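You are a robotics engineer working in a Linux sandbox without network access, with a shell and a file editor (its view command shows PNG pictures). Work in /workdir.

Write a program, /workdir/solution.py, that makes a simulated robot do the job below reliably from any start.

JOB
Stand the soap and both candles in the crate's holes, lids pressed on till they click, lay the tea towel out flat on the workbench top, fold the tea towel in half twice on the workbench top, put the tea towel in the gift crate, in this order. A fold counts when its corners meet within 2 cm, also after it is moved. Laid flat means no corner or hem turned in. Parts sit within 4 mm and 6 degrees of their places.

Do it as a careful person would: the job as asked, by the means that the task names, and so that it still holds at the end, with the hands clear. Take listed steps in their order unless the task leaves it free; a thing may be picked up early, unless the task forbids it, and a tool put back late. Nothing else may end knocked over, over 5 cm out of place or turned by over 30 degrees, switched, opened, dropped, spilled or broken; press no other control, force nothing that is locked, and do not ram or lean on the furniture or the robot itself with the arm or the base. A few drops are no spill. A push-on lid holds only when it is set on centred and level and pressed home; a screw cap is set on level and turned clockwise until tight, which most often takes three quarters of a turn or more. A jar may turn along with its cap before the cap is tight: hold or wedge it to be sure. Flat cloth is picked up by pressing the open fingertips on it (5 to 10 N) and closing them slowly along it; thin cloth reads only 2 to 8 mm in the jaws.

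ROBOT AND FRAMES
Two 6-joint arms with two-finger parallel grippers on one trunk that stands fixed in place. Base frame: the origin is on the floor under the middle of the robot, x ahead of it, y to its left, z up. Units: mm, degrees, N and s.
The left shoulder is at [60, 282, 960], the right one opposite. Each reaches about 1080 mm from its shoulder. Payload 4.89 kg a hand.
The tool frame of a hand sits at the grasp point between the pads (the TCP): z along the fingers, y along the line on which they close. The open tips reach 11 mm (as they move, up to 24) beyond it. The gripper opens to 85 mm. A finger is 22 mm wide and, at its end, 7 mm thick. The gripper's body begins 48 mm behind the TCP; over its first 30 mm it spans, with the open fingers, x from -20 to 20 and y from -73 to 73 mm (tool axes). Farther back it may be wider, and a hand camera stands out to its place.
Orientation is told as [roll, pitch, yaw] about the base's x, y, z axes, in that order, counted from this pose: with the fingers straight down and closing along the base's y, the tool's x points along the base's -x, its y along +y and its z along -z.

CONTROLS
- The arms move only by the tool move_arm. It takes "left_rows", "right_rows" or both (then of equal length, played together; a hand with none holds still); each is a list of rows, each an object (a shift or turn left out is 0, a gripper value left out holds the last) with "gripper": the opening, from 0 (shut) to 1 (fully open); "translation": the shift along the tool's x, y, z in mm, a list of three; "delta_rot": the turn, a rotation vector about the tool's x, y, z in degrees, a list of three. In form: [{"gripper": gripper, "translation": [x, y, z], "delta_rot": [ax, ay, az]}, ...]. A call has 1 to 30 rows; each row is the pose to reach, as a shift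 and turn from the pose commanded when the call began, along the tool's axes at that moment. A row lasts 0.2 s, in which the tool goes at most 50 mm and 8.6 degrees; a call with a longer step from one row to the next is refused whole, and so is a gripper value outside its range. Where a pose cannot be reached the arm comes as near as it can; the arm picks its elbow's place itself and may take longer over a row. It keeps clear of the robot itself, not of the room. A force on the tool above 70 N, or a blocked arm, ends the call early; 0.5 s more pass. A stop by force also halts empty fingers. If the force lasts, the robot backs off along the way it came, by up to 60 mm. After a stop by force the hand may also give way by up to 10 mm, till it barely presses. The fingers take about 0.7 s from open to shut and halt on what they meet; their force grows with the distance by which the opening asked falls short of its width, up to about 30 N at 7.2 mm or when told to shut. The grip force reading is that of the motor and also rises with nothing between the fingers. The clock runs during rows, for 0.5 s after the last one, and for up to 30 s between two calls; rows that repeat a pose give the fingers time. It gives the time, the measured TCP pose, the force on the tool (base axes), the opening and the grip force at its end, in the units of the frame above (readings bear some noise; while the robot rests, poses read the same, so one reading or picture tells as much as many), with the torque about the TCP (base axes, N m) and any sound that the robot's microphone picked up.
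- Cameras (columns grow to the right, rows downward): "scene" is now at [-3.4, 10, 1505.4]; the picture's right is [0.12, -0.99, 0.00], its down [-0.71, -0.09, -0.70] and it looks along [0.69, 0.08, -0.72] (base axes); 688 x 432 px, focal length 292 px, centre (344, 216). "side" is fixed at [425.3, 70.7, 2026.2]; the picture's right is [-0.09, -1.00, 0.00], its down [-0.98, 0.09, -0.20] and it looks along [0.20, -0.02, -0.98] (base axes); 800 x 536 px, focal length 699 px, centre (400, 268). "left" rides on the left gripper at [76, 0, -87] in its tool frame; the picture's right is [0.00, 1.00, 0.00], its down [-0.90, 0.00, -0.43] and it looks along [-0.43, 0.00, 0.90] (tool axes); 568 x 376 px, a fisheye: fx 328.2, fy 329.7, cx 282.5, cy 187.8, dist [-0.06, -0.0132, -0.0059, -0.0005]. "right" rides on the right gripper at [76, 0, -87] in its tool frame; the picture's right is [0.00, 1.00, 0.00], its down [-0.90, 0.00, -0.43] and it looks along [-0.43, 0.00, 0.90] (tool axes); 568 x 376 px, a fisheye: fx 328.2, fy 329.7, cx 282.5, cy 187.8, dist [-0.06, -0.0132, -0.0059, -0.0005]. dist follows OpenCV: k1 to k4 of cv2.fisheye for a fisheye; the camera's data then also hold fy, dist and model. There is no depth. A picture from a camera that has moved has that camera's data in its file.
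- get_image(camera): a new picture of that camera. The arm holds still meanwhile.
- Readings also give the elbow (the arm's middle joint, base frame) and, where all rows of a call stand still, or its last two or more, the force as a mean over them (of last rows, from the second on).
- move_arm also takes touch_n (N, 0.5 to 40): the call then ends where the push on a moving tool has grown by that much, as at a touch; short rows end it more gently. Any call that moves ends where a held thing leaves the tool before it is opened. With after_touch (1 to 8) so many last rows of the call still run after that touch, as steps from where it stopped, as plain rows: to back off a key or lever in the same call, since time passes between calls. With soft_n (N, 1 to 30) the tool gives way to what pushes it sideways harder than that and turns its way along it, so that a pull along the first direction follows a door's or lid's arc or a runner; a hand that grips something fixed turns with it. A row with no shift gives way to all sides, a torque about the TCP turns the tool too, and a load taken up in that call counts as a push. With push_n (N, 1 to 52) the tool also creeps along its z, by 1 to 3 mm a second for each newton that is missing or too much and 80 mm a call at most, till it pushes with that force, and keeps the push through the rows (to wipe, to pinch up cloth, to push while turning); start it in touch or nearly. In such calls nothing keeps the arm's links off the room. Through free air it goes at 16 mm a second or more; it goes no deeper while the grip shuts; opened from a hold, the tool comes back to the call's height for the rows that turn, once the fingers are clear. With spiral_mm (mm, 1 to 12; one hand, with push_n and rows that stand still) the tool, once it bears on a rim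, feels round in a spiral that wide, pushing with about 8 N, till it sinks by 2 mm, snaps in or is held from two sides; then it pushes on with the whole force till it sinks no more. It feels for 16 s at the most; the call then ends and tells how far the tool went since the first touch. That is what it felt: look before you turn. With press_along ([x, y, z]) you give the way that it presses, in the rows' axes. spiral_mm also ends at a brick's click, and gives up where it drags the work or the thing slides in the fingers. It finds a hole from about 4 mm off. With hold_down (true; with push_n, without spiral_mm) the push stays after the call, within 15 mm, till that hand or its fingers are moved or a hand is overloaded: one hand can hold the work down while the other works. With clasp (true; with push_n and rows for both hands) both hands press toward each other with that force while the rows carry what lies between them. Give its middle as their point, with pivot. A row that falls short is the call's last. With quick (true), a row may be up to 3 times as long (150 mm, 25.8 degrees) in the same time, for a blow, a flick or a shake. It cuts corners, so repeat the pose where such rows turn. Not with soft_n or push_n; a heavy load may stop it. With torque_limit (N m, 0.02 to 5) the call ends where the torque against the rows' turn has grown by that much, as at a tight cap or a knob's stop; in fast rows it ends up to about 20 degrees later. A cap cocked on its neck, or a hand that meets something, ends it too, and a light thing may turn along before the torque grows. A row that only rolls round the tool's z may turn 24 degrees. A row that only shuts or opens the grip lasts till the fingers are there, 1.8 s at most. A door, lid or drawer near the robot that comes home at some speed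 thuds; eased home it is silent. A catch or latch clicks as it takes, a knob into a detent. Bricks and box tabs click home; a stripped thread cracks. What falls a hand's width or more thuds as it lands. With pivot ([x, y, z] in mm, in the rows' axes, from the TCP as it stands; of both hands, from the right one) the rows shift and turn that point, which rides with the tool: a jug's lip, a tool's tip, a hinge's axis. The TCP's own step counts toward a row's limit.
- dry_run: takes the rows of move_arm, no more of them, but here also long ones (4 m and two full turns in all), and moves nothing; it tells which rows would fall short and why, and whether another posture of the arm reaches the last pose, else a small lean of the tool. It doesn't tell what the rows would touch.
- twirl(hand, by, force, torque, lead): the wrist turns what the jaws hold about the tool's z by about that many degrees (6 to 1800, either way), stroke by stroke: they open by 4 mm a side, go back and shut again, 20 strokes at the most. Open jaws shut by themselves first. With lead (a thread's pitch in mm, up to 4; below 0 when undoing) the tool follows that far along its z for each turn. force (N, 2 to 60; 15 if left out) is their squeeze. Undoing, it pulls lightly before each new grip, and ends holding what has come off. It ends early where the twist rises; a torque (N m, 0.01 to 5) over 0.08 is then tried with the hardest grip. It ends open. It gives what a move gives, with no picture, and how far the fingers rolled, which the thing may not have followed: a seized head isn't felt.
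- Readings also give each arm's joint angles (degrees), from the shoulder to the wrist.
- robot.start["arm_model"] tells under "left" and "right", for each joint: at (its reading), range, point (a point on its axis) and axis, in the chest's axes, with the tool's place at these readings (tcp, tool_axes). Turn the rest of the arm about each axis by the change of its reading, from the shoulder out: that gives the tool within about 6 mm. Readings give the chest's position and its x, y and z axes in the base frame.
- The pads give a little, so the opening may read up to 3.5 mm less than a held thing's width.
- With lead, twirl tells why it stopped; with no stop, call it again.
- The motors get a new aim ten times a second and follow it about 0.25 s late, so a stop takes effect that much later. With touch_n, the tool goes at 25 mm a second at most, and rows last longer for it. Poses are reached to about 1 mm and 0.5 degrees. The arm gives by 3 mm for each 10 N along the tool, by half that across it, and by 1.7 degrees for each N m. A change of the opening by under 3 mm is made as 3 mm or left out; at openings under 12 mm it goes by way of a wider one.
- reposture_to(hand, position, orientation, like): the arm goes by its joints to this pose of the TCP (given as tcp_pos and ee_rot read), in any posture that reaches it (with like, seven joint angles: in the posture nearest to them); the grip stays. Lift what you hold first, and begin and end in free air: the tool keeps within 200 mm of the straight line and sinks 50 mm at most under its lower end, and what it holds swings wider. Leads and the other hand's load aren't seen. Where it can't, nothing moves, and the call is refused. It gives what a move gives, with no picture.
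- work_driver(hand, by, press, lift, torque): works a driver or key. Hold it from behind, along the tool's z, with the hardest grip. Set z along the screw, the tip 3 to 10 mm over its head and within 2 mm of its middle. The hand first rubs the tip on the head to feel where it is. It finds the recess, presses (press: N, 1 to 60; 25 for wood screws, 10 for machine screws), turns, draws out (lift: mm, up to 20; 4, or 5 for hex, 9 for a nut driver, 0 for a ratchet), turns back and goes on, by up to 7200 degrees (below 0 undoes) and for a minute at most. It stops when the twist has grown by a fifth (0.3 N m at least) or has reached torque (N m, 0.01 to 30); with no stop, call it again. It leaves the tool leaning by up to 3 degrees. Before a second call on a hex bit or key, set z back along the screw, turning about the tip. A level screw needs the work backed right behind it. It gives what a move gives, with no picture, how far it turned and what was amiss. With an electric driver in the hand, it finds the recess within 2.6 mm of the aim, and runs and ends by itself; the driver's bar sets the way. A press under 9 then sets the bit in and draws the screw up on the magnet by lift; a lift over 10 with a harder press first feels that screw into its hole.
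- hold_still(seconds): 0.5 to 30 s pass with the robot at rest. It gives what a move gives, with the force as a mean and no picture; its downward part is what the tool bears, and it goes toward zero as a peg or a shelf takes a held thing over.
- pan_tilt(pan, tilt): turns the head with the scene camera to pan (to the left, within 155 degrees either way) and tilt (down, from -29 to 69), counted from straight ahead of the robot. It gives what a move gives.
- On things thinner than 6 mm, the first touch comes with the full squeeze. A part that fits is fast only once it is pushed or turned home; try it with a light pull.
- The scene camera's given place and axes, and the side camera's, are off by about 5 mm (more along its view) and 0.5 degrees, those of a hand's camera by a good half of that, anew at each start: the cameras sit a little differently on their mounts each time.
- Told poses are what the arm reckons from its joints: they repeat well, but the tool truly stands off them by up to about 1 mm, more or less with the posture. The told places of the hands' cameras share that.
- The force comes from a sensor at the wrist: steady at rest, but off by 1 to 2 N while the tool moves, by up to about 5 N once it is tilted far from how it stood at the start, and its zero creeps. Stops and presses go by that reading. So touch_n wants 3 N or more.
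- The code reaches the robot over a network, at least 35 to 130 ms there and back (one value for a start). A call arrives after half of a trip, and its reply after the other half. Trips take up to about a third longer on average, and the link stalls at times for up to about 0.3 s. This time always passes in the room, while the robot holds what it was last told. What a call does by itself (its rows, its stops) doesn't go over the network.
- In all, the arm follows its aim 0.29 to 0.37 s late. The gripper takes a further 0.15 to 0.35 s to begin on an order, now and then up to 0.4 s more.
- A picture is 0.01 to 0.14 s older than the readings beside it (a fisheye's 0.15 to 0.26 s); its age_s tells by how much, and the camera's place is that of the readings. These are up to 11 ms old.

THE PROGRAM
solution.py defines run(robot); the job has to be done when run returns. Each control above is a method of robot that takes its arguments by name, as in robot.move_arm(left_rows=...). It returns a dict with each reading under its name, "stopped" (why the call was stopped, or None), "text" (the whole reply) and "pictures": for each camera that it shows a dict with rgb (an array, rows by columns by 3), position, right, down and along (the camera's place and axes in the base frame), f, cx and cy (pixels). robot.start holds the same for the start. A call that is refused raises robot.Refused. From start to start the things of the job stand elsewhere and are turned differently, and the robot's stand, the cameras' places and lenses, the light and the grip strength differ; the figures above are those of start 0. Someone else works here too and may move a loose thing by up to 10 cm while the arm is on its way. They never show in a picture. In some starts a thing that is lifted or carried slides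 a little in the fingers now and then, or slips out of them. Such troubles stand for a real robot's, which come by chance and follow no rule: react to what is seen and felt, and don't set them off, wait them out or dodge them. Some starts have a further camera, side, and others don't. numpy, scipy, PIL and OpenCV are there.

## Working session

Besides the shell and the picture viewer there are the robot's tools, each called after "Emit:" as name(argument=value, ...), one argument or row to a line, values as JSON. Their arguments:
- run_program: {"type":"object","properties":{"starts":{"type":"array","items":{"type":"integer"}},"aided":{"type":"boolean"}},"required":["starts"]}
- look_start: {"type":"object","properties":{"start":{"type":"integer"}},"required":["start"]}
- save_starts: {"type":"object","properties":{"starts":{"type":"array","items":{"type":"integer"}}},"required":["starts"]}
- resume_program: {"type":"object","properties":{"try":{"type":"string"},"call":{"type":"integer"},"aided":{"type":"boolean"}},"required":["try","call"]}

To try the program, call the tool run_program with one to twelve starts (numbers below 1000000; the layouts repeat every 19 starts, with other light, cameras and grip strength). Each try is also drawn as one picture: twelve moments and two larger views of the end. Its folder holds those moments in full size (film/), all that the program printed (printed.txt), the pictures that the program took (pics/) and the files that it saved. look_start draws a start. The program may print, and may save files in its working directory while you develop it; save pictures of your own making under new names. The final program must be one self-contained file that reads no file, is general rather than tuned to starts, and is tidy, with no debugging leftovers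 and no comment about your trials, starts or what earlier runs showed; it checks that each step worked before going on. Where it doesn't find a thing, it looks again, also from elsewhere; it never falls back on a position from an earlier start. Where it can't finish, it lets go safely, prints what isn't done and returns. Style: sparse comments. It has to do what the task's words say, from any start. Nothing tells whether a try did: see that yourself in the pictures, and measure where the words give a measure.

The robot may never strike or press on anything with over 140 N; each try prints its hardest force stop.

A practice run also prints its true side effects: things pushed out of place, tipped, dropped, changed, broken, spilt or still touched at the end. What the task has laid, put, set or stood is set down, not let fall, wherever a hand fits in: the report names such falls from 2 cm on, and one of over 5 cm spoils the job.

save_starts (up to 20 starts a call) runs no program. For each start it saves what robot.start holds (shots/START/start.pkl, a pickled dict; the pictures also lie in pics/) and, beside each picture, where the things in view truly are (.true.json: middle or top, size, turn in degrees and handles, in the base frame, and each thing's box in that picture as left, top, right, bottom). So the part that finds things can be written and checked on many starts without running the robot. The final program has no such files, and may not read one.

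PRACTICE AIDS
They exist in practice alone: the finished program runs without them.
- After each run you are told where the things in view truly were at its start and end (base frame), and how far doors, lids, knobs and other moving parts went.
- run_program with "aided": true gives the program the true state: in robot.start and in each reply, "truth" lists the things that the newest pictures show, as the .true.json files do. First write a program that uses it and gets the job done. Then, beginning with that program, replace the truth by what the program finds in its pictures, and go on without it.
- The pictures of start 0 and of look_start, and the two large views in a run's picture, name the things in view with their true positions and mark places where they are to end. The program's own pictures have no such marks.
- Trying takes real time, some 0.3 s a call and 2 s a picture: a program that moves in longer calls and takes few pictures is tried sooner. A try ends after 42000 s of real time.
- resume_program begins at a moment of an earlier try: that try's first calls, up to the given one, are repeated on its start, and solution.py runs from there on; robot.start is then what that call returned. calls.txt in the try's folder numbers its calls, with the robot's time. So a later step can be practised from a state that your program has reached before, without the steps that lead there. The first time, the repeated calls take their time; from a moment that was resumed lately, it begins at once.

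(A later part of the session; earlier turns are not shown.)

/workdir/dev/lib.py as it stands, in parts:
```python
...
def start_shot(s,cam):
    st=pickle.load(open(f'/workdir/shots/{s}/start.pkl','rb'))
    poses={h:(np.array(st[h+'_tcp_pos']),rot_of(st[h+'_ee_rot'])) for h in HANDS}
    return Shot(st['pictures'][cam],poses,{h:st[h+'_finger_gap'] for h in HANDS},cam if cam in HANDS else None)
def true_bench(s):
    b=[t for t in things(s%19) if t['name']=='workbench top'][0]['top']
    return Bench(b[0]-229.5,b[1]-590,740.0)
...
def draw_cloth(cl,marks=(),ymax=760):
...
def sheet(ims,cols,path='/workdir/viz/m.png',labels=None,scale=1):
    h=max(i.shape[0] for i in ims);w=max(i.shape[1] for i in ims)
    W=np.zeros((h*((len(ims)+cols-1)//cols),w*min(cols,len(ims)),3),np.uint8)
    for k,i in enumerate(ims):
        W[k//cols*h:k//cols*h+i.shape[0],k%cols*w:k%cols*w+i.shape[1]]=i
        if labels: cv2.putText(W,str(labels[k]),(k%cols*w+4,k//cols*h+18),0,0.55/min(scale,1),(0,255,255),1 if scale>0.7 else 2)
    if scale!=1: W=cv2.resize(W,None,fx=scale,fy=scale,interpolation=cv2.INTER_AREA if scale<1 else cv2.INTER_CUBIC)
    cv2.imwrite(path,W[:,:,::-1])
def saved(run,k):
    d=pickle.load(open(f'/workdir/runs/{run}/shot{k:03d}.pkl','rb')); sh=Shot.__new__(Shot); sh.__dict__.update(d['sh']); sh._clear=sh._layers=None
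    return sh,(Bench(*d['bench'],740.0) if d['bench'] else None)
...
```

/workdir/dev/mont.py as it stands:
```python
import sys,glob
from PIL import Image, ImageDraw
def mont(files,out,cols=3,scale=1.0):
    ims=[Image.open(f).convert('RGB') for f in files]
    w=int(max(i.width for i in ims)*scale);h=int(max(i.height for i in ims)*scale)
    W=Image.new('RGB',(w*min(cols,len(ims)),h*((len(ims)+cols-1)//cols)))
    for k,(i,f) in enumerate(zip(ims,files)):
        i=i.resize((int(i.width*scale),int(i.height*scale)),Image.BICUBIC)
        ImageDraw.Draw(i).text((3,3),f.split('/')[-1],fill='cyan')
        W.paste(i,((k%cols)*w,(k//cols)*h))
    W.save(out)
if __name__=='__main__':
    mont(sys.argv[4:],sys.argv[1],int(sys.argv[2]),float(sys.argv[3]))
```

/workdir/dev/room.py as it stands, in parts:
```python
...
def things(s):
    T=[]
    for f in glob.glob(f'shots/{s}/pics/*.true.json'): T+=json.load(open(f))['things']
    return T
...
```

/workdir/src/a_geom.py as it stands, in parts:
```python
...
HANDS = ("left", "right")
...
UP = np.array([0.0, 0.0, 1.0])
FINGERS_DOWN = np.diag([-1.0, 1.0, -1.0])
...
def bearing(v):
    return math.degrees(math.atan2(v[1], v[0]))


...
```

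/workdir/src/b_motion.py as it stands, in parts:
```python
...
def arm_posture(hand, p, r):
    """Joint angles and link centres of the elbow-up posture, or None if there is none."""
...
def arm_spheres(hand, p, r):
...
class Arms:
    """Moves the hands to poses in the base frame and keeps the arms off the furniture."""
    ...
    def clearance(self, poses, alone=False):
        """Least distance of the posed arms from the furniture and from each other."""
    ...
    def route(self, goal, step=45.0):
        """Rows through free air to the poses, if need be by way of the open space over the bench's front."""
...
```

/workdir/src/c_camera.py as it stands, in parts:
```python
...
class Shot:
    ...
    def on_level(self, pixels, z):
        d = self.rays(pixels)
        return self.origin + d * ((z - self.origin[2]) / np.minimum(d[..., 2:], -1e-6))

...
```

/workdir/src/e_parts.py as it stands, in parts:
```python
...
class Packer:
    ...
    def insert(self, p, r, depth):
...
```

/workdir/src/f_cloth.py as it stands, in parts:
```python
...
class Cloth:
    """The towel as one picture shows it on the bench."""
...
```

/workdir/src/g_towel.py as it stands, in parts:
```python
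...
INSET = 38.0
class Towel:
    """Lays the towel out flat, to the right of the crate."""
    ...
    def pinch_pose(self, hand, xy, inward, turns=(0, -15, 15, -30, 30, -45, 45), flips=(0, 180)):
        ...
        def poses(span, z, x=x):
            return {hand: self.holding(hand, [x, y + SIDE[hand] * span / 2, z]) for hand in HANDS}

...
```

View /workdir/viz/m.png

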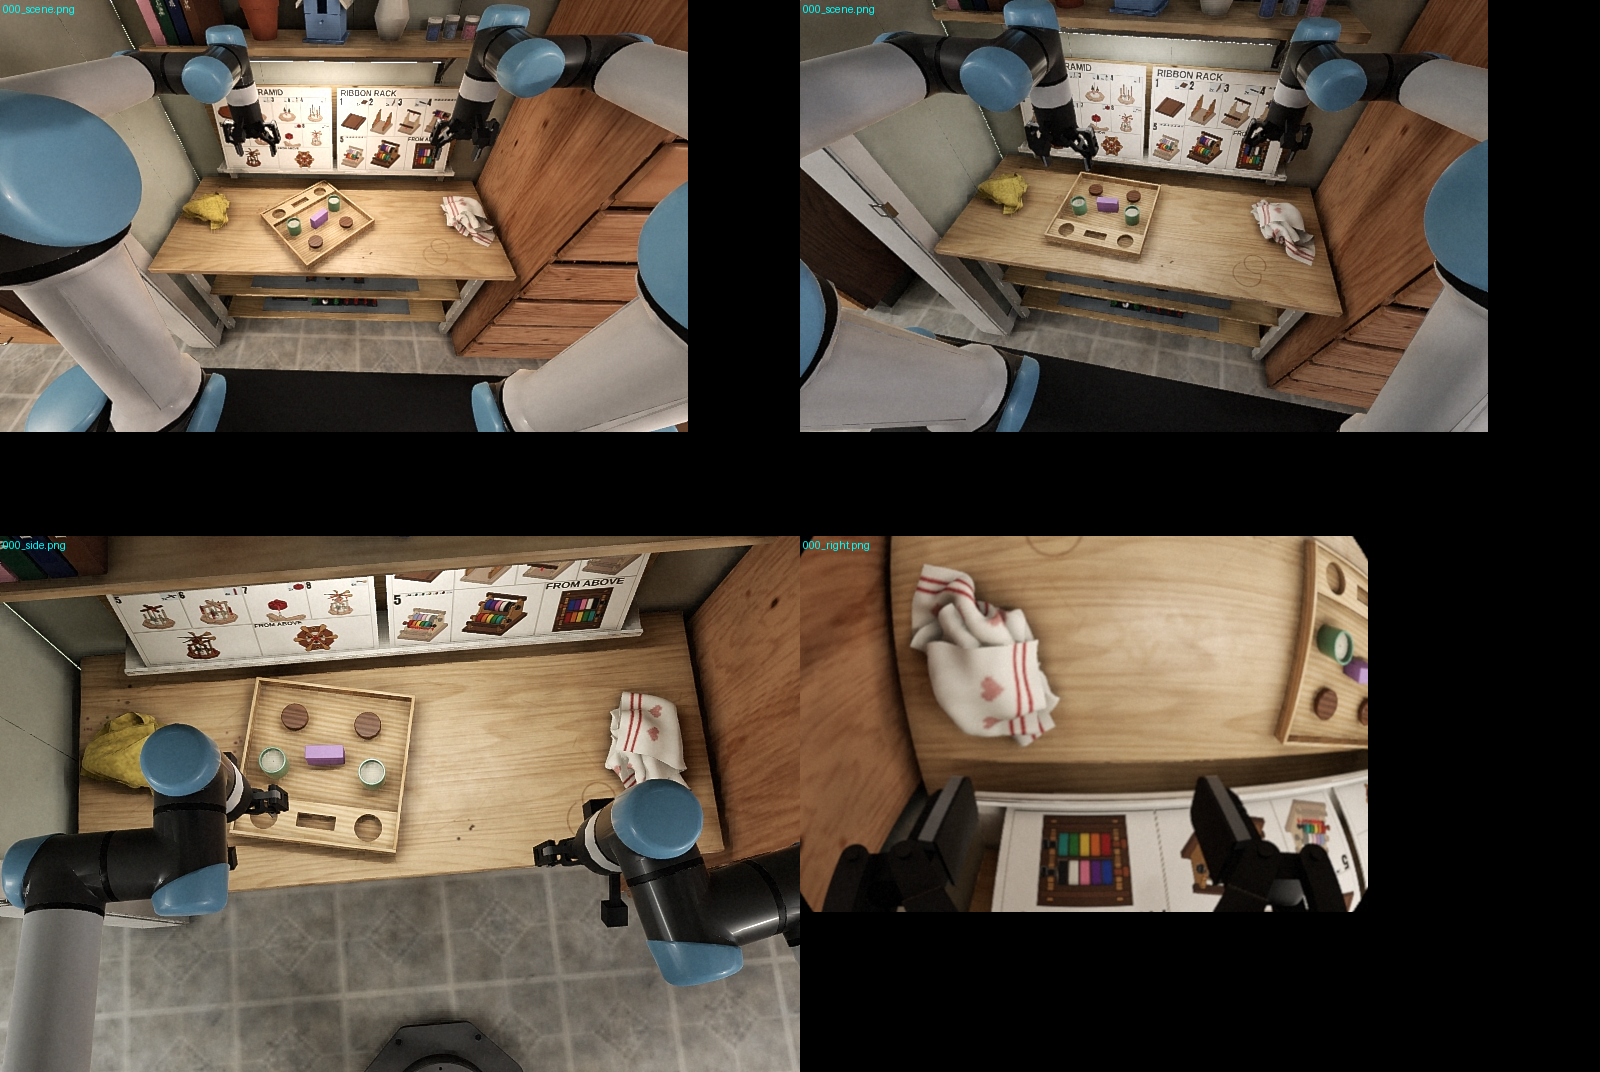

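```bash
cd /workdir && cat > dev/w1.py <<'E'
from lib import *
for s,px in((17,[(455,353),(560,357)]),(14,[(465,385),(540,397)])):
    sh=start_shot(s,'scene');B=true_bench(s)
    print(s,B.front,B.right,(sh.on_level(np.array(px,float),0)-[B.front,B.right,0]).round())
for run,k,tip in(('015_start0',29,None),('015_start17',30,None)):
    sh,B=saved(run,k)
    class R: start={}
    a=Arms(R); a.bench=B
    for h in HANDS:
        p,r=sh.poses[h]; a.state[h+'_tcp_pos']=p; a.state[h+'_ee_rot']=Rotation.from_matrix(r@FINGERS_DOWN.T).as_euler('xyz',degrees=True)
    c=Cloth(sh,B); k=min([k for k in c.corners if k.true],key=lambda k:k.tip[0])
    T=Towel(a,None); p,r,turn=T.pinch_pose('right',k.tip+INSET*k.inward,bearing(k.inward))
    print(run,B.front,B.right,p,turn,r[:,2])
    rows=a.route({'right':(p+60*UP,r)})
    print(len(rows))
    for i,row in enumerate(rows):
        if i<len(rows)-6: continue
        b=arm_spheres('right',*row['right'][:2]); 
        w=b[b[:,1]-b[:,3]<B.right-22]
        j=np.argmax(w[:,0]+w[:,3])
        print(i+1,round(a.clearance(row)),'ball',(w[j]-[B.front,B.right,0,0]).round(), 'fore', [(np.round(x-[B.front,B.right,0]).tolist()) for x in arm_posture('right',*row['right'][:2])[1][2][:2]])
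E
python3 dev/w1.py
python3 - <<'E'
import sys; sys.path.insert(0,'/workdir/dev')
import os; os.chdir('/workdir')
from room import things
seen=set()
for s in range(19):
    T=things(s); b=[t for t in T if t['name']=='workbench top'][0]['top']
    for t in T:
        if t['name'] not in ('green potted candle','purple soap bar','wooden candle lid','tea towel','workbench top','gift crate','yellow baby t-shirt','candle pyramid leaflet'): print(s,b[0]-229.5,b[1]-590,t)
E
```

```text
17 468.5 -530.0 [[  -3.  -26.    0.]
 [  -4. -559.    0.]]
14 418.5 -430.0 [[ -23.  -30.    0.]
 [ -15. -347.    0.]]
015_start0 567.0 -530.0 [ 651.47392994 -431.57804636  764.19588342] 0 [ 0.17334125 -0.01031987 -0.98480775]
10
1 518.5 -380.0 {'name': 'ribbon rack leaflet', 'centre': [951.0, -10.0, 991.0], 'size': [420.0, 300.0, 3.0], 'yaw': -90.0, 'tilt': 76, 'foot_top_z': [845.0, 1137.0], 'box': [225, 71, 237, 303]}
1 518.5 -380.0 {'name': 'ribbon rack leaflet', 'centre': [951.0, -10.0, 991.0], 'size': [420.0, 300.0, 3.0], 'yaw': -90.0, 'tilt': 76, 'foot_top_z': [845.0, 1137.0], 'box': [372, 58, 521, 165]}
1 518.5 -380.0 {'name': 'ribbon rack leaflet', 'centre': [951.0, -10.0, 991.0], 'size': [420.0, 300.0, 3.0], 'yaw': -90.0, 'tilt': 76, 'foot_top_z': [845.0, 1137.0], 'box': [171, 347, 473, 446]}
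1 518.5 -380.0 {'name': 'ribbon rack leaflet', 'centre': [951.0, -10.0, 991.0], 'size': [420.0, 300.0, 3.0], 'yaw': -90.0, 'tilt': 76, 'foot_top_z': [845.0, 1137.0], 'box': [-38, 276, 125, 475]}
2 418.5 -580.0 {'name': 'ribbon rack leaflet', 'centre': [851.0, -210.0, 991.0], 'size': [420.0, 300.0, 3.0], 'yaw': -90.0, 'tilt': 76, 'foot_top_z': [845.0, 1137.0], 'box': [396, 16, 666, 146]}
2 418.5 -580.0 {'name': 'ribbon rack leaflet', 'centre': [851.0, -210.0, 991.0], 'size': [420.0, 300.0, 3.0], 'yaw': -90.0, 'tilt': 76, 'foot_top_z': [845.0, 1137.0], 'box': [341, 68, 482, 166]}
2 418.5 -580.0 {'name': 'ribbon rack leaflet', 'centre': [851.0, -210.0, 991.0], 'size': [420.0, 300.0, 3.0], 'yaw': -90.0, 'tilt': 76, 'foot_top_z': [845.0, 1137.0], 'box': [193, 229, 538, 470]}
2 418.5 -580.0 {'name': 'ribbon rack leaflet', 'centre': [851.0, -210.0, 991.0], 'size': [420.0, 300.0, 3.0], 'yaw': -90.0, 'tilt': 76, 'foot_top_z': [845.0, 1137.0], 'box': [-42, 257, 209, 487]}
3 468.5 -480.0 {'name': 'ribbon rack leaflet', 'centre': [901.0, -110.0, 991.0], 'size': [420.0, 300.0, 3.0], 'yaw': -90.0, 'tilt': 76, 'foot_top_z': [845.0, 1137.0], 'box': [449, 189, 590, 318]}
3 468.5 -480.0 {'name': 'ribbon rack leaflet', 'centre': [901.0, -110.0, 991.0], 'size': [420.0, 300.0, 3.0], 'yaw': -90.0, 'tilt': 76, 'foot_top_z': [845.0, 1137.0], 'box': [357, 58, 512, 165]}
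3 468.5 -480.0 {'name': 'ribbon rack leaflet', 'centre': [901.0, -110.0, 991.0], 'size': [420.0, 300.0, 3.0], 'yaw': -90.0, 'tilt': 76, 'foot_top_z': [845.0, 1137.0], 'box': [209, 301, 528, 482]}
3 468.5 -480.0 {'name': 'ribbon rack leaflet', 'centre': [901.0, -110.0, 991.0], 'size': [420.0, 300.0, 3.0], 'yaw': -90.0, 'tilt': 76, 'foot_top_z': [845.0, 1137.0], 'box': [-43, 250, 217, 496]}
4 518.5 -480.0 {'name': 'ribbon rack leaflet', 'centre': [951.0, -110.0, 991.0], 'size': [420.0, 300.0, 3.0], 'yaw': -90.0, 'tilt': 76, 'foot_top_z': [845.0, 1137.0], 'box': [416, 93, 680, 185]}
4 518.5 -480.0 {'name': 'ribbon rack leaflet', 'centre': [951.0, -110.0, 991.0], 'size': [420.0, 300.0, 3.0], 'yaw': -90.0, 'tilt': 76, 'foot_top_z': [845.0, 1137.0], 'box': [352, 71, 483, 170]}
4 518.5 -480.0 {'name': 'ribbon rack leaflet', 'centre': [951.0, -110.0, 991.0], 'size': [420.0, 300.0, 3.0], 'yaw': -90.0, 'tilt': 76, 'foot_top_z': [845.0, 1137.0], 'box': [188, 336, 488, 455]}
4 518.5 -480.0 {'name': 'ribbon rack leaflet', 'centre': [951.0, -110.0, 991.0], 'size': [420.0, 300.0, 3.0], 'yaw': -90.0, 'tilt': 76, 'foot_top_z': [845.0, 1137.0], 'box': [-40, 270, 161, 482]}
5 518.5 -480.0 {'name': 'ribbon rack leaflet', 'centre': [951.0, -110.0, 991.0], 'size': [420.0, 300.0, 3.0], 'yaw': -90.0, 'tilt': 76, 'foot_top_z': [845.0, 1137.0], 'box': [430, 131, 671, 271]}
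5 518.5 -480.0 {'name': 'ribbon rack leaflet', 'centre': [951.0, -110.0, 991.0], 'size': [420.0, 300.0, 3.0], 'yaw': -90.0, 'tilt': 76, 'foot_top_z': [845.0, 1137.0], 'box': [350, 58, 492, 164]}
5 518.5 -480.0 {'name': 'ribbon rack leaflet', 'centre': [951.0, -110.0, 991.0], 'size': [420.0, 300.0, 3.0], 'yaw': -90.0, 'tilt': 76, 'foot_top_z': [845.0, 1137.0], 'box': [153, 310, 527, 492]}
5 518.5 -480.0 {'name': 'ribbon rack leaflet', 'centre': [951.0, -110.0, 991.0], 'size': [420.0, 300.0, 3.0], 'yaw': -90.0, 'tilt': 76, 'foot_top_z': [845.0, 1137.0], 'box': [-45, 238, 171, 465]}
6 418.5 -430.0 {'name': 'ribbon rack leaflet', 'centre': [851.0, -60.0, 991.0], 'size': [420.0, 300.0, 3.0], 'yaw': -90.0, 'tilt': 76, 'foot_top_z': [845.0, 1137.0], 'box': [480, 193, 573, 350]}
6 418.5 -430.0 {'name': 'ribbon rack leaflet', 'centre': [851.0, -60.0, 991.0], 'size': [420.0, 300.0, 3.0], 'yaw': -90.0, 'tilt': 76, 'foot_top_z': [845.0, 1137.0], 'box': [355, 81, 481, 177]}
6 418.5 -430.0 {'name': 'ribbon rack leaflet', 'centre': [851.0, -60.0, 991.0], 'size': [420.0, 300.0, 3.0], 'yaw': -90.0, 'tilt': 76, 'foot_top_z': [845.0, 1137.0], 'box': [77, 285, 521, 462]}
6 418.5 -430.0 {'name': 'ribbon rack leaflet', 'centre': [851.0, -60.0, 991.0], 'size': [420.0, 300.0, 3.0], 'yaw': -90.0, 'tilt': 76, 'foot_top_z': [845.0, 1137.0], 'box': [-47, 216, 162, 482]}
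7 418.5 -530.0 {'name': 'ribbon rack leaflet', 'centre': [851.0, -160.0, 991.0], 'size': [420.0, 300.0, 3.0], 'yaw': -90.0, 'tilt': 76, 'foot_top_z': [845.0, 1137.0], 'box': [240, 38, 419, 231]}
7 418.5 -530.0 {'name': 'ribbon rack leaflet', 'centre': [851.0, -160.0, 991.0], 'size': [420.0, 300.0, 3.0], 'yaw': -90.0, 'tilt': 76, 'foot_top_z': [845.0, 1137.0], 'box': [351, 53, 508, 164]}
7 418.5 -530.0 {'name': 'ribbon rack leaflet', 'centre': [851.0, -160.0, 991.0], 'size': [420.0, 300.0, 3.0], 'yaw': -90.0, 'tilt': 76, 'foot_top_z': [845.0, 1137.0], 'box': [182, 227, 554, 473]}
7 418.5 -530.0 {'name': 'ribbon rack leaflet', 'centre': [851.0, -160.0, 991.0], 'size': [420.0, 300.0, 3.0], 'yaw': -90.0, 'tilt': 76, 'foot_top_z': [845.0, 1137.0], 'box': [-44, 243, 167, 475]}
8 518.5 -480.0 {'name': 'ribbon rack leaflet', 'centre': [951.0, -110.0, 991.0], 'size': [420.0, 300.0, 3.0], 'yaw': -90.0, 'tilt': 76, 'foot_top_z': [845.0, 1137.0], 'box': [449, 176, 602, 310]}
8 518.5 -480.0 {'name': 'ribbon rack leaflet', 'centre': [951.0, -110.0, 991.0], 'size': [420.0, 300.0, 3.0], 'yaw': -90.0, 'tilt': 76, 'foot_top_z': [845.0, 1137.0], 'box': [362, 76, 498, 171]}
8 518.5 -480.0 {'name': 'ribbon rack leaflet', 'centre': [951.0, -110.0, 991.0], 'size': [420.0, 300.0, 3.0], 'yaw': -90.0, 'tilt': 76, 'foot_top_z': [845.0, 1137.0], 'box': [326, 338, 512, 484]}
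8 518.5 -480.0 {'name': 'ribbon rack leaflet', 'centre': [951.0, -110.0, 991.0], 'size': [420.0, 300.0, 3.0], 'yaw': -90.0, 'tilt': 76, 'foot_top_z': [845.0, 1137.0], 'box': [-43, 253, 224, 505]}
9 468.5 -480.0 {'name': 'ribbon rack leaflet', 'centre': [901.0, -110.0, 991.0], 'size': [420.0, 300.0, 3.0], 'yaw': -90.0, 'tilt': 76, 'foot_top_z': [845.0, 1137.0], 'box': [525, 157, 590, 356]}
9 468.5 -480.0 {'name': 'ribbon rack leaflet', 'centre': [901.0, -110.0, 991.0], 'size': [420.0, 300.0, 3.0], 'yaw': -90.0, 'tilt': 76, 'foot_top_z': [845.0, 1137.0], 'box': [357, 45, 524, 161]}
9 468.5 -480.0 {'name': 'ribbon rack leaflet', 'centre': [901.0, -110.0, 991.0], 'size': [420.0, 300.0, 3.0], 'yaw': -90.0, 'tilt': 76, 'foot_top_z': [845.0, 1137.0], 'box': [216, 285, 548, 501]}
9 468.5 -480.0 {'name': 'ribbon rack leaflet', 'centre': [901.0, -110.0, 991.0], 'size': [420.0, 300.0, 3.0], 'yaw': -90.0, 'tilt': 76, 'foot_top_z': [845.0, 1137.0], 'box': [-40, 266, 169, 486]}
10 418.5 -480.0 {'name': 'ribbon rack leaflet', 'centre': [851.0, -110.0, 991.0], 'size': [420.0, 300.0, 3.0], 'yaw': -90.0, 'tilt': 76, 'foot_top_z': [845.0, 1137.0], 'box': [550, 242, 581, 463]}
10 418.5 -480.0 {'name': 'ribbon rack leaflet', 'centre': [851.0, -110.0, 991.0], 'size': [420.0, 300.0, 3.0], 'yaw': -90.0, 'tilt': 76, 'foot_top_z': [845.0, 1137.0], 'box': [347, 68, 493, 170]}
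10 418.5 -480.0 {'name': 'ribbon rack leaflet', 'centre': [851.0, -110.0, 991.0], 'size': [420.0, 300.0, 3.0], 'yaw': -90.0, 'tilt': 76, 'foot_top_z': [845.0, 1137.0], 'box': [70, 283, 498, 452]}
10 418.5 -480.0 {'name': 'ribbon rack leaflet', 'centre': [851.0, -110.0, 991.0], 'size': [420.0, 300.0, 3.0], 'yaw': -90.0, 'tilt': 76, 'foot_top_z': [845.0, 1137.0], 'box': [-44, 243, 159, 465]}
11 467.5 -380.0 {'name': 'ribbon rack leaflet', 'centre': [901.0, -10.0, 991.0], 'size': [420.0, 300.0, 3.0], 'yaw': -90.0, 'tilt': 76, 'foot_top_z': [845.0, 1137.0], 'box': [495, 170, 685, 283]}
11 467.5 -380.0 {'name': 'ribbon rack leaflet', 'centre': [901.0, -10.0, 991.0], 'size': [420.0, 300.0, 3.0], 'yaw': -90.0, 'tilt': 76, 'foot_top_z': [845.0, 1137.0], 'box': [359, 45, 512, 160]}
11 467.5 -380.0 {'name': 'ribbon rack leaflet', 'centre': [901.0, -10.0, 991.0], 'size': [420.0, 300.0, 3.0], 'yaw': -90.0, 'tilt': 76, 'foot_top_z': [845.0, 1137.0], 'box': [169, 324, 458, 440]}
11 467.5 -380.0 {'name': 'ribbon rack leaflet', 'centre': [901.0, -10.0, 991.0], 'size': [420.0, 300.0, 3.0], 'yaw': -90.0, 'tilt': 76, 'foot_top_z': [845.0, 1137.0], 'box': [-41, 260, 160, 484]}
12 418.5 -480.0 {'name': 'ribbon rack leaflet', 'centre': [851.0, -110.0, 991.0], 'size': [420.0, 300.0, 3.0], 'yaw': -90.0, 'tilt': 76, 'foot_top_z': [845.0, 1137.0], 'box': [340, 23, 520, 201]}
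12 418.5 -480.0 {'name': 'ribbon rack leaflet', 'centre': [851.0, -110.0, 991.0], 'size': [420.0, 300.0, 3.0], 'yaw': -90.0, 'tilt': 76, 'foot_top_z': [845.0, 1137.0], 'box': [334, 87, 449, 174]}
12 418.5 -480.0 {'name': 'ribbon rack leaflet', 'centre': [851.0, -110.0, 991.0], 'size': [420.0, 300.0, 3.0], 'yaw': -90.0, 'tilt': 76, 'foot_top_z': [845.0, 1137.0], 'box': [176, 265, 525, 460]}
12 418.5 -480.0 {'name': 'ribbon rack leaflet', 'centre': [851.0, -110.0, 991.0], 'size': [420.0, 300.0, 3.0], 'yaw': -90.0, 'tilt': 76, 'foot_top_z': [845.0, 1137.0], 'box': [-41, 264, 231, 500]}
13 418.5 -380.0 {'name': 'ribbon rack leaflet', 'centre': [851.0, -10.0, 991.0], 'size': [420.0, 300.0, 3.0], 'yaw': -90.0, 'tilt': 76, 'foot_top_z': [845.0, 1137.0]}
13 418.5 -380.0 {'name': 'ribbon rack leaflet', 'centre': [851.0, -10.0, 991.0], 'size': [420.0, 300.0, 3.0], 'yaw': -90.0, 'tilt': 76, 'foot_top_z': [845.0, 1137.0], 'box': [363, 41, 536, 170]}
13 418.5 -380.0 {'name': 'ribbon rack leaflet', 'centre': [851.0, -10.0, 991.0], 'size': [420.0, 300.0, 3.0], 'yaw': -90.0, 'tilt': 76, 'foot_top_z': [845.0, 1137.0], 'box': [91, 271, 532, 471]}
13 418.5 -380.0 {'name': 'ribbon rack leaflet', 'centre': [851.0, -10.0, 991.0], 'size': [420.0, 300.0, 3.0], 'yaw': -90.0, 'tilt': 76, 'foot_top_z': [845.0, 1137.0], 'box': [-41, 263, 153, 483]}
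14 418.5 -430.0 {'name': 'ribbon rack leaflet', 'centre': [851.0, -60.0, 991.0], 'size': [420.0, 300.0, 3.0], 'yaw': -90.0, 'tilt': 76, 'foot_top_z': [845.0, 1137.0], 'box': [336, 0, 499, 195]}
14 418.5 -430.0 {'name': 'ribbon rack leaflet', 'centre': [851.0, -60.0, 991.0], 'size': [420.0, 300.0, 3.0], 'yaw': -90.0, 'tilt': 76, 'foot_top_z': [845.0, 1137.0], 'box': [348, 66, 482, 175]}
14 418.5 -430.0 {'name': 'ribbon rack leaflet', 'centre': [851.0, -60.0, 991.0], 'size': [420.0, 300.0, 3.0], 'yaw': -90.0, 'tilt': 76, 'foot_top_z': [845.0, 1137.0], 'box': [172, 228, 611, 497]}
14 418.5 -430.0 {'name': 'ribbon rack leaflet', 'centre': [851.0, -60.0, 991.0], 'size': [420.0, 300.0, 3.0], 'yaw': -90.0, 'tilt': 76, 'foot_top_z': [845.0, 1137.0], 'box': [-41, 262, 234, 502]}
15 468.5 -480.0 {'name': 'ribbon rack leaflet', 'centre': [901.0, -110.0, 991.0], 'size': [420.0, 300.0, 3.0], 'yaw': -90.0, 'tilt': 76, 'foot_top_z': [845.0, 1137.0], 'box': [423, 93, 695, 258]}
15 468.5 -480.0 {'name': 'ribbon rack leaflet', 'centre': [901.0, -110.0, 991.0], 'size': [420.0, 300.0, 3.0], 'yaw': -90.0, 'tilt': 76, 'foot_top_z': [845.0, 1137.0], 'box': [341, 103, 441, 184]}
15 468.5 -480.0 {'name': 'ribbon rack leaflet', 'centre': [901.0, -110.0, 991.0], 'size': [420.0, 300.0, 3.0], 'yaw': -90.0, 'tilt': 76, 'foot_top_z': [845.0, 1137.0], 'box': [174, 303, 518, 484]}
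15 468.5 -480.0 {'name': 'ribbon rack leaflet', 'centre': [901.0, -110.0, 991.0], 'size': [420.0, 300.0, 3.0], 'yaw': -90.0, 'tilt': 76, 'foot_top_z': [845.0, 1137.0], 'box': [-45, 240, 164, 466]}
17 468.5 -530.0 {'name': 'ribbon rack leaflet', 'centre': [901.0, -160.0, 991.0], 'size': [420.0, 300.0, 3.0], 'yaw': -90.0, 'tilt': 76, 'foot_top_z': [845.0, 1137.0], 'box': [363, 34, 578, 146]}
17 468.5 -530.0 {'name': 'ribbon rack leaflet', 'centre': [901.0, -160.0, 991.0], 'size': [420.0, 300.0, 3.0], 'yaw': -90.0, 'tilt': 76, 'foot_top_z': [845.0, 1137.0], 'box': [337, 88, 460, 172]}
17 468.5 -530.0 {'name': 'ribbon rack leaflet', 'centre': [901.0, -160.0, 991.0], 'size': [420.0, 300.0, 3.0], 'yaw': -90.0, 'tilt': 76, 'foot_top_z': [845.0, 1137.0], 'box': [188, 270, 551, 485]}
17 468.5 -530.0 {'name': 'ribbon rack leaflet', 'centre': [901.0, -160.0, 991.0], 'size': [420.0, 300.0, 3.0], 'yaw': -90.0, 'tilt': 76, 'foot_top_z': [845.0, 1137.0], 'box': [-45, 240, 184, 494]}
18 417.5 -530.0 {'name': 'ribbon rack leaflet', 'centre': [851.0, -160.0, 991.0], 'size': [420.0, 300.0, 3.0], 'yaw': -90.0, 'tilt': 76, 'foot_top_z': [845.0, 1137.0], 'box': [496, 165, 623, 346]}
18 417.5 -530.0 {'name': 'ribbon rack leaflet', 'centre': [851.0, -160.0, 991.0], 'size': [420.0, 300.0, 3.0], 'yaw': -90.0, 'tilt': 76, 'foot_top_z': [845.0, 1137.0], 'box': [345, 55, 510, 166]}
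18 417.5 -530.0 {'name': 'ribbon rack leaflet', 'centre': [851.0, -160.0, 991.0], 'size': [420.0, 300.0, 3.0], 'yaw': -90.0, 'tilt': 76, 'foot_top_z': [845.0, 1137.0], 'box': [52, 275, 482, 464]}
18 417.5 -530.0 {'name': 'ribbon rack leaflet', 'centre': [851.0, -160.0, 991.0], 'size': [420.0, 300.0, 3.0], 'yaw': -90.0, 'tilt': 76, 'foot_top_z': [845.0, 1137.0], 'box': [-46, 225, 174, 464]}Traceback (most recent call last):
  File "/workdir/dev/w1.py", line 20, in <module>
    j=np.argmax(w[:,0]+w[:,3])
    return _wrapfunc(a, 'argmax', axis=axis, out=out, **kwds)
    return bound(*args, **kwds)
ValueError: attempt to get argmax of an empty sequence
```

```bash
cd /workdir && cat > dev/w1.py <<'E'
from lib import *
def fake(sh,B):
    class R: start={}
    a=Arms(R); a.bench=B; a.state={}
    for h in HANDS:
        p,r=sh.poses[h]; a.state[h+'_tcp_pos']=p; a.state[h+'_ee_rot']=Rotation.from_matrix(r@FINGERS_DOWN.T).as_euler('xyz',degrees=True)
    return a
if __name__=='__main__':
  for run,k,tip in(('015_start0',29,None),('015_start17',30,None)):
    sh,B=saved(run,k); a=fake(sh,B)
    c=Cloth(sh,B); k=min([k for k in c.corners if k.true],key=lambda k:k.tip[0])
    T=Towel(a,None); p,r,turn=T.pinch_pose('right',k.tip+INSET*k.inward,bearing(k.inward))
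    print(run,B.front,B.right,p,turn,r[:,2])
    rows=a.route({'right':(p+60*UP,r)})
    print(len(rows))
    for i,row in enumerate(rows):
        if i<len(rows)-5: continue
        L=arm_posture('right',*row['right'][:2])[1]
        print(i+1,round(a.clearance(row)), [(np.round(x-[B.front,B.right,0]).tolist()) for x in (*L[1][:2],*L[2][1:2],L[3][0])])
E
python3 dev/w1.py; cat runs/015_start0/pics/000_scene.json | head -c 600; ls runs/015_start17
```

```text
015_start0 567.0 -530.0 [ 651.47392994 -431.57804636  764.19588342] 0 [ 0.17334125 -0.01031987 -0.98480775]
10
6 43 [[-416.0, 257.0, 1379.0], [-436.0, 108.0, 1379.0], [-88.0, 61.0, 1204.0], [-90.0, 47.0, 1204.0]]
7 33 [[-390.0, 250.0, 1375.0], [-415.0, 102.0, 1375.0], [-88.0, 47.0, 1165.0], [-91.0, 32.0, 1165.0]]
8 25 [[-359.0, 241.0, 1368.0], [-389.0, 93.0, 1368.0], [-88.0, 33.0, 1125.0], [-91.0, 18.0, 1125.0]]
9 18 [[-326.0, 230.0, 1358.0], [-361.0, 83.0, 1358.0], [-87.0, 18.0, 1085.0], [-90.0, 4.0, 1085.0]]
10 13 [[-291.0, 215.0, 1345.0], [-331.0, 70.0, 1345.0], [-86.0, 4.0, 1046.0], [-90.0, -10.0, 1046.0]]
015_start17 466.5 -527.0 [ 613.68910343 -479.80715064  765.45960697] -30 [ 0.46529621 -0.18302851 -0.8660254 ]
11
7 44 [[-384.0, 264.0, 1385.0], [-412.0, 115.0, 1385.0], [-95.0, 55.0, 1162.0], [-98.0, 40.0, 1162.0]]
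8 37 [[-343.0, 254.0, 1384.0], [-378.0, 107.0, 1384.0], [-96.0, 42.0, 1119.0], [-99.0, 27.0, 1119.0]]
9 30 [[-295.0, 240.0, 1379.0], [-335.0, 95.0, 1379.0], [-95.0, 29.0, 1076.0], [-99.0, 14.0, 1076.0]]
10 23 [[-241.0, 220.0, 1367.0], [-286.0, 76.0, 1367.0], [-93.0, 15.0, 1031.0], [-98.0, 1.0, 1031.0]]
11 11 [[-185.0, 195.0, 1345.0], [-236.0, 53.0, 1345.0], [-90.0, 1.0, 985.0], [-95.0, -13.0, 985.0]]
{"position": [-3.4, 10.0, 1505.4], "right": [0.1194, -0.9929, 0.0], "down": [-0.711, -0.0855, -0.698], "along": [0.693, 0.0833, -0.7161], "f": 291.8, "cx": 344.0, "cy": 216.0, "age_s": 0.057}calls.txt
film
film.png
log.txt
pics
printed.txt
shot001.pkl
shot004.pkl
shot007.pkl
shot009.pkl
shot011.pkl
shot013.pkl
shot016.pkl
shot018.pkl
shot027.pkl
shot030.pkl
solution.py
v031_start.jpg
```

```bash
cd /workdir && cat > dev/cl.py <<'E'
from lib import *
# cl.py cols scale run:k,k  -> picture and cloth analysis
ims=[];L=[]
for a in sys.argv[3:]:
    run,ks=a.split(':')
    for k in ks.split(','):
        sh,B=saved(run,int(k)); ims+= [sh.rgb, draw_cloth(Cloth(sh,B))[-400:,-700:]]; L+=[run[4:]+' '+k,'']
sheet(ims,int(sys.argv[1]),labels=L,scale=float(sys.argv[2]))
E
ls runs/015_start2 | tr '\n' ' '; python3 dev/cl.py 2 0.9 015_start2:44,46 015_start7:44 && python3 dev/mont.py viz/n.png 2 1.0 runs/015_start2/v042_trail.jpg runs/015_start2/v056_diag.jpg runs/015_start2/v058_laid.jpg runs/015_start7/v057_laid.jpg
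```

```text
calls.txt film film.png log.txt pics printed.txt shot001.pkl shot004.pkl shot007.pkl shot009.pkl shot011.pkl shot013.pkl shot016.pkl shot018.pkl shot026.pkl shot029.pkl shot032.pkl shot044.pkl shot046.pkl solution.py v030_start.jpg v040_hang.jpg v042_trail.jpg v056_diag.jpg v058_laid.jpg 
```

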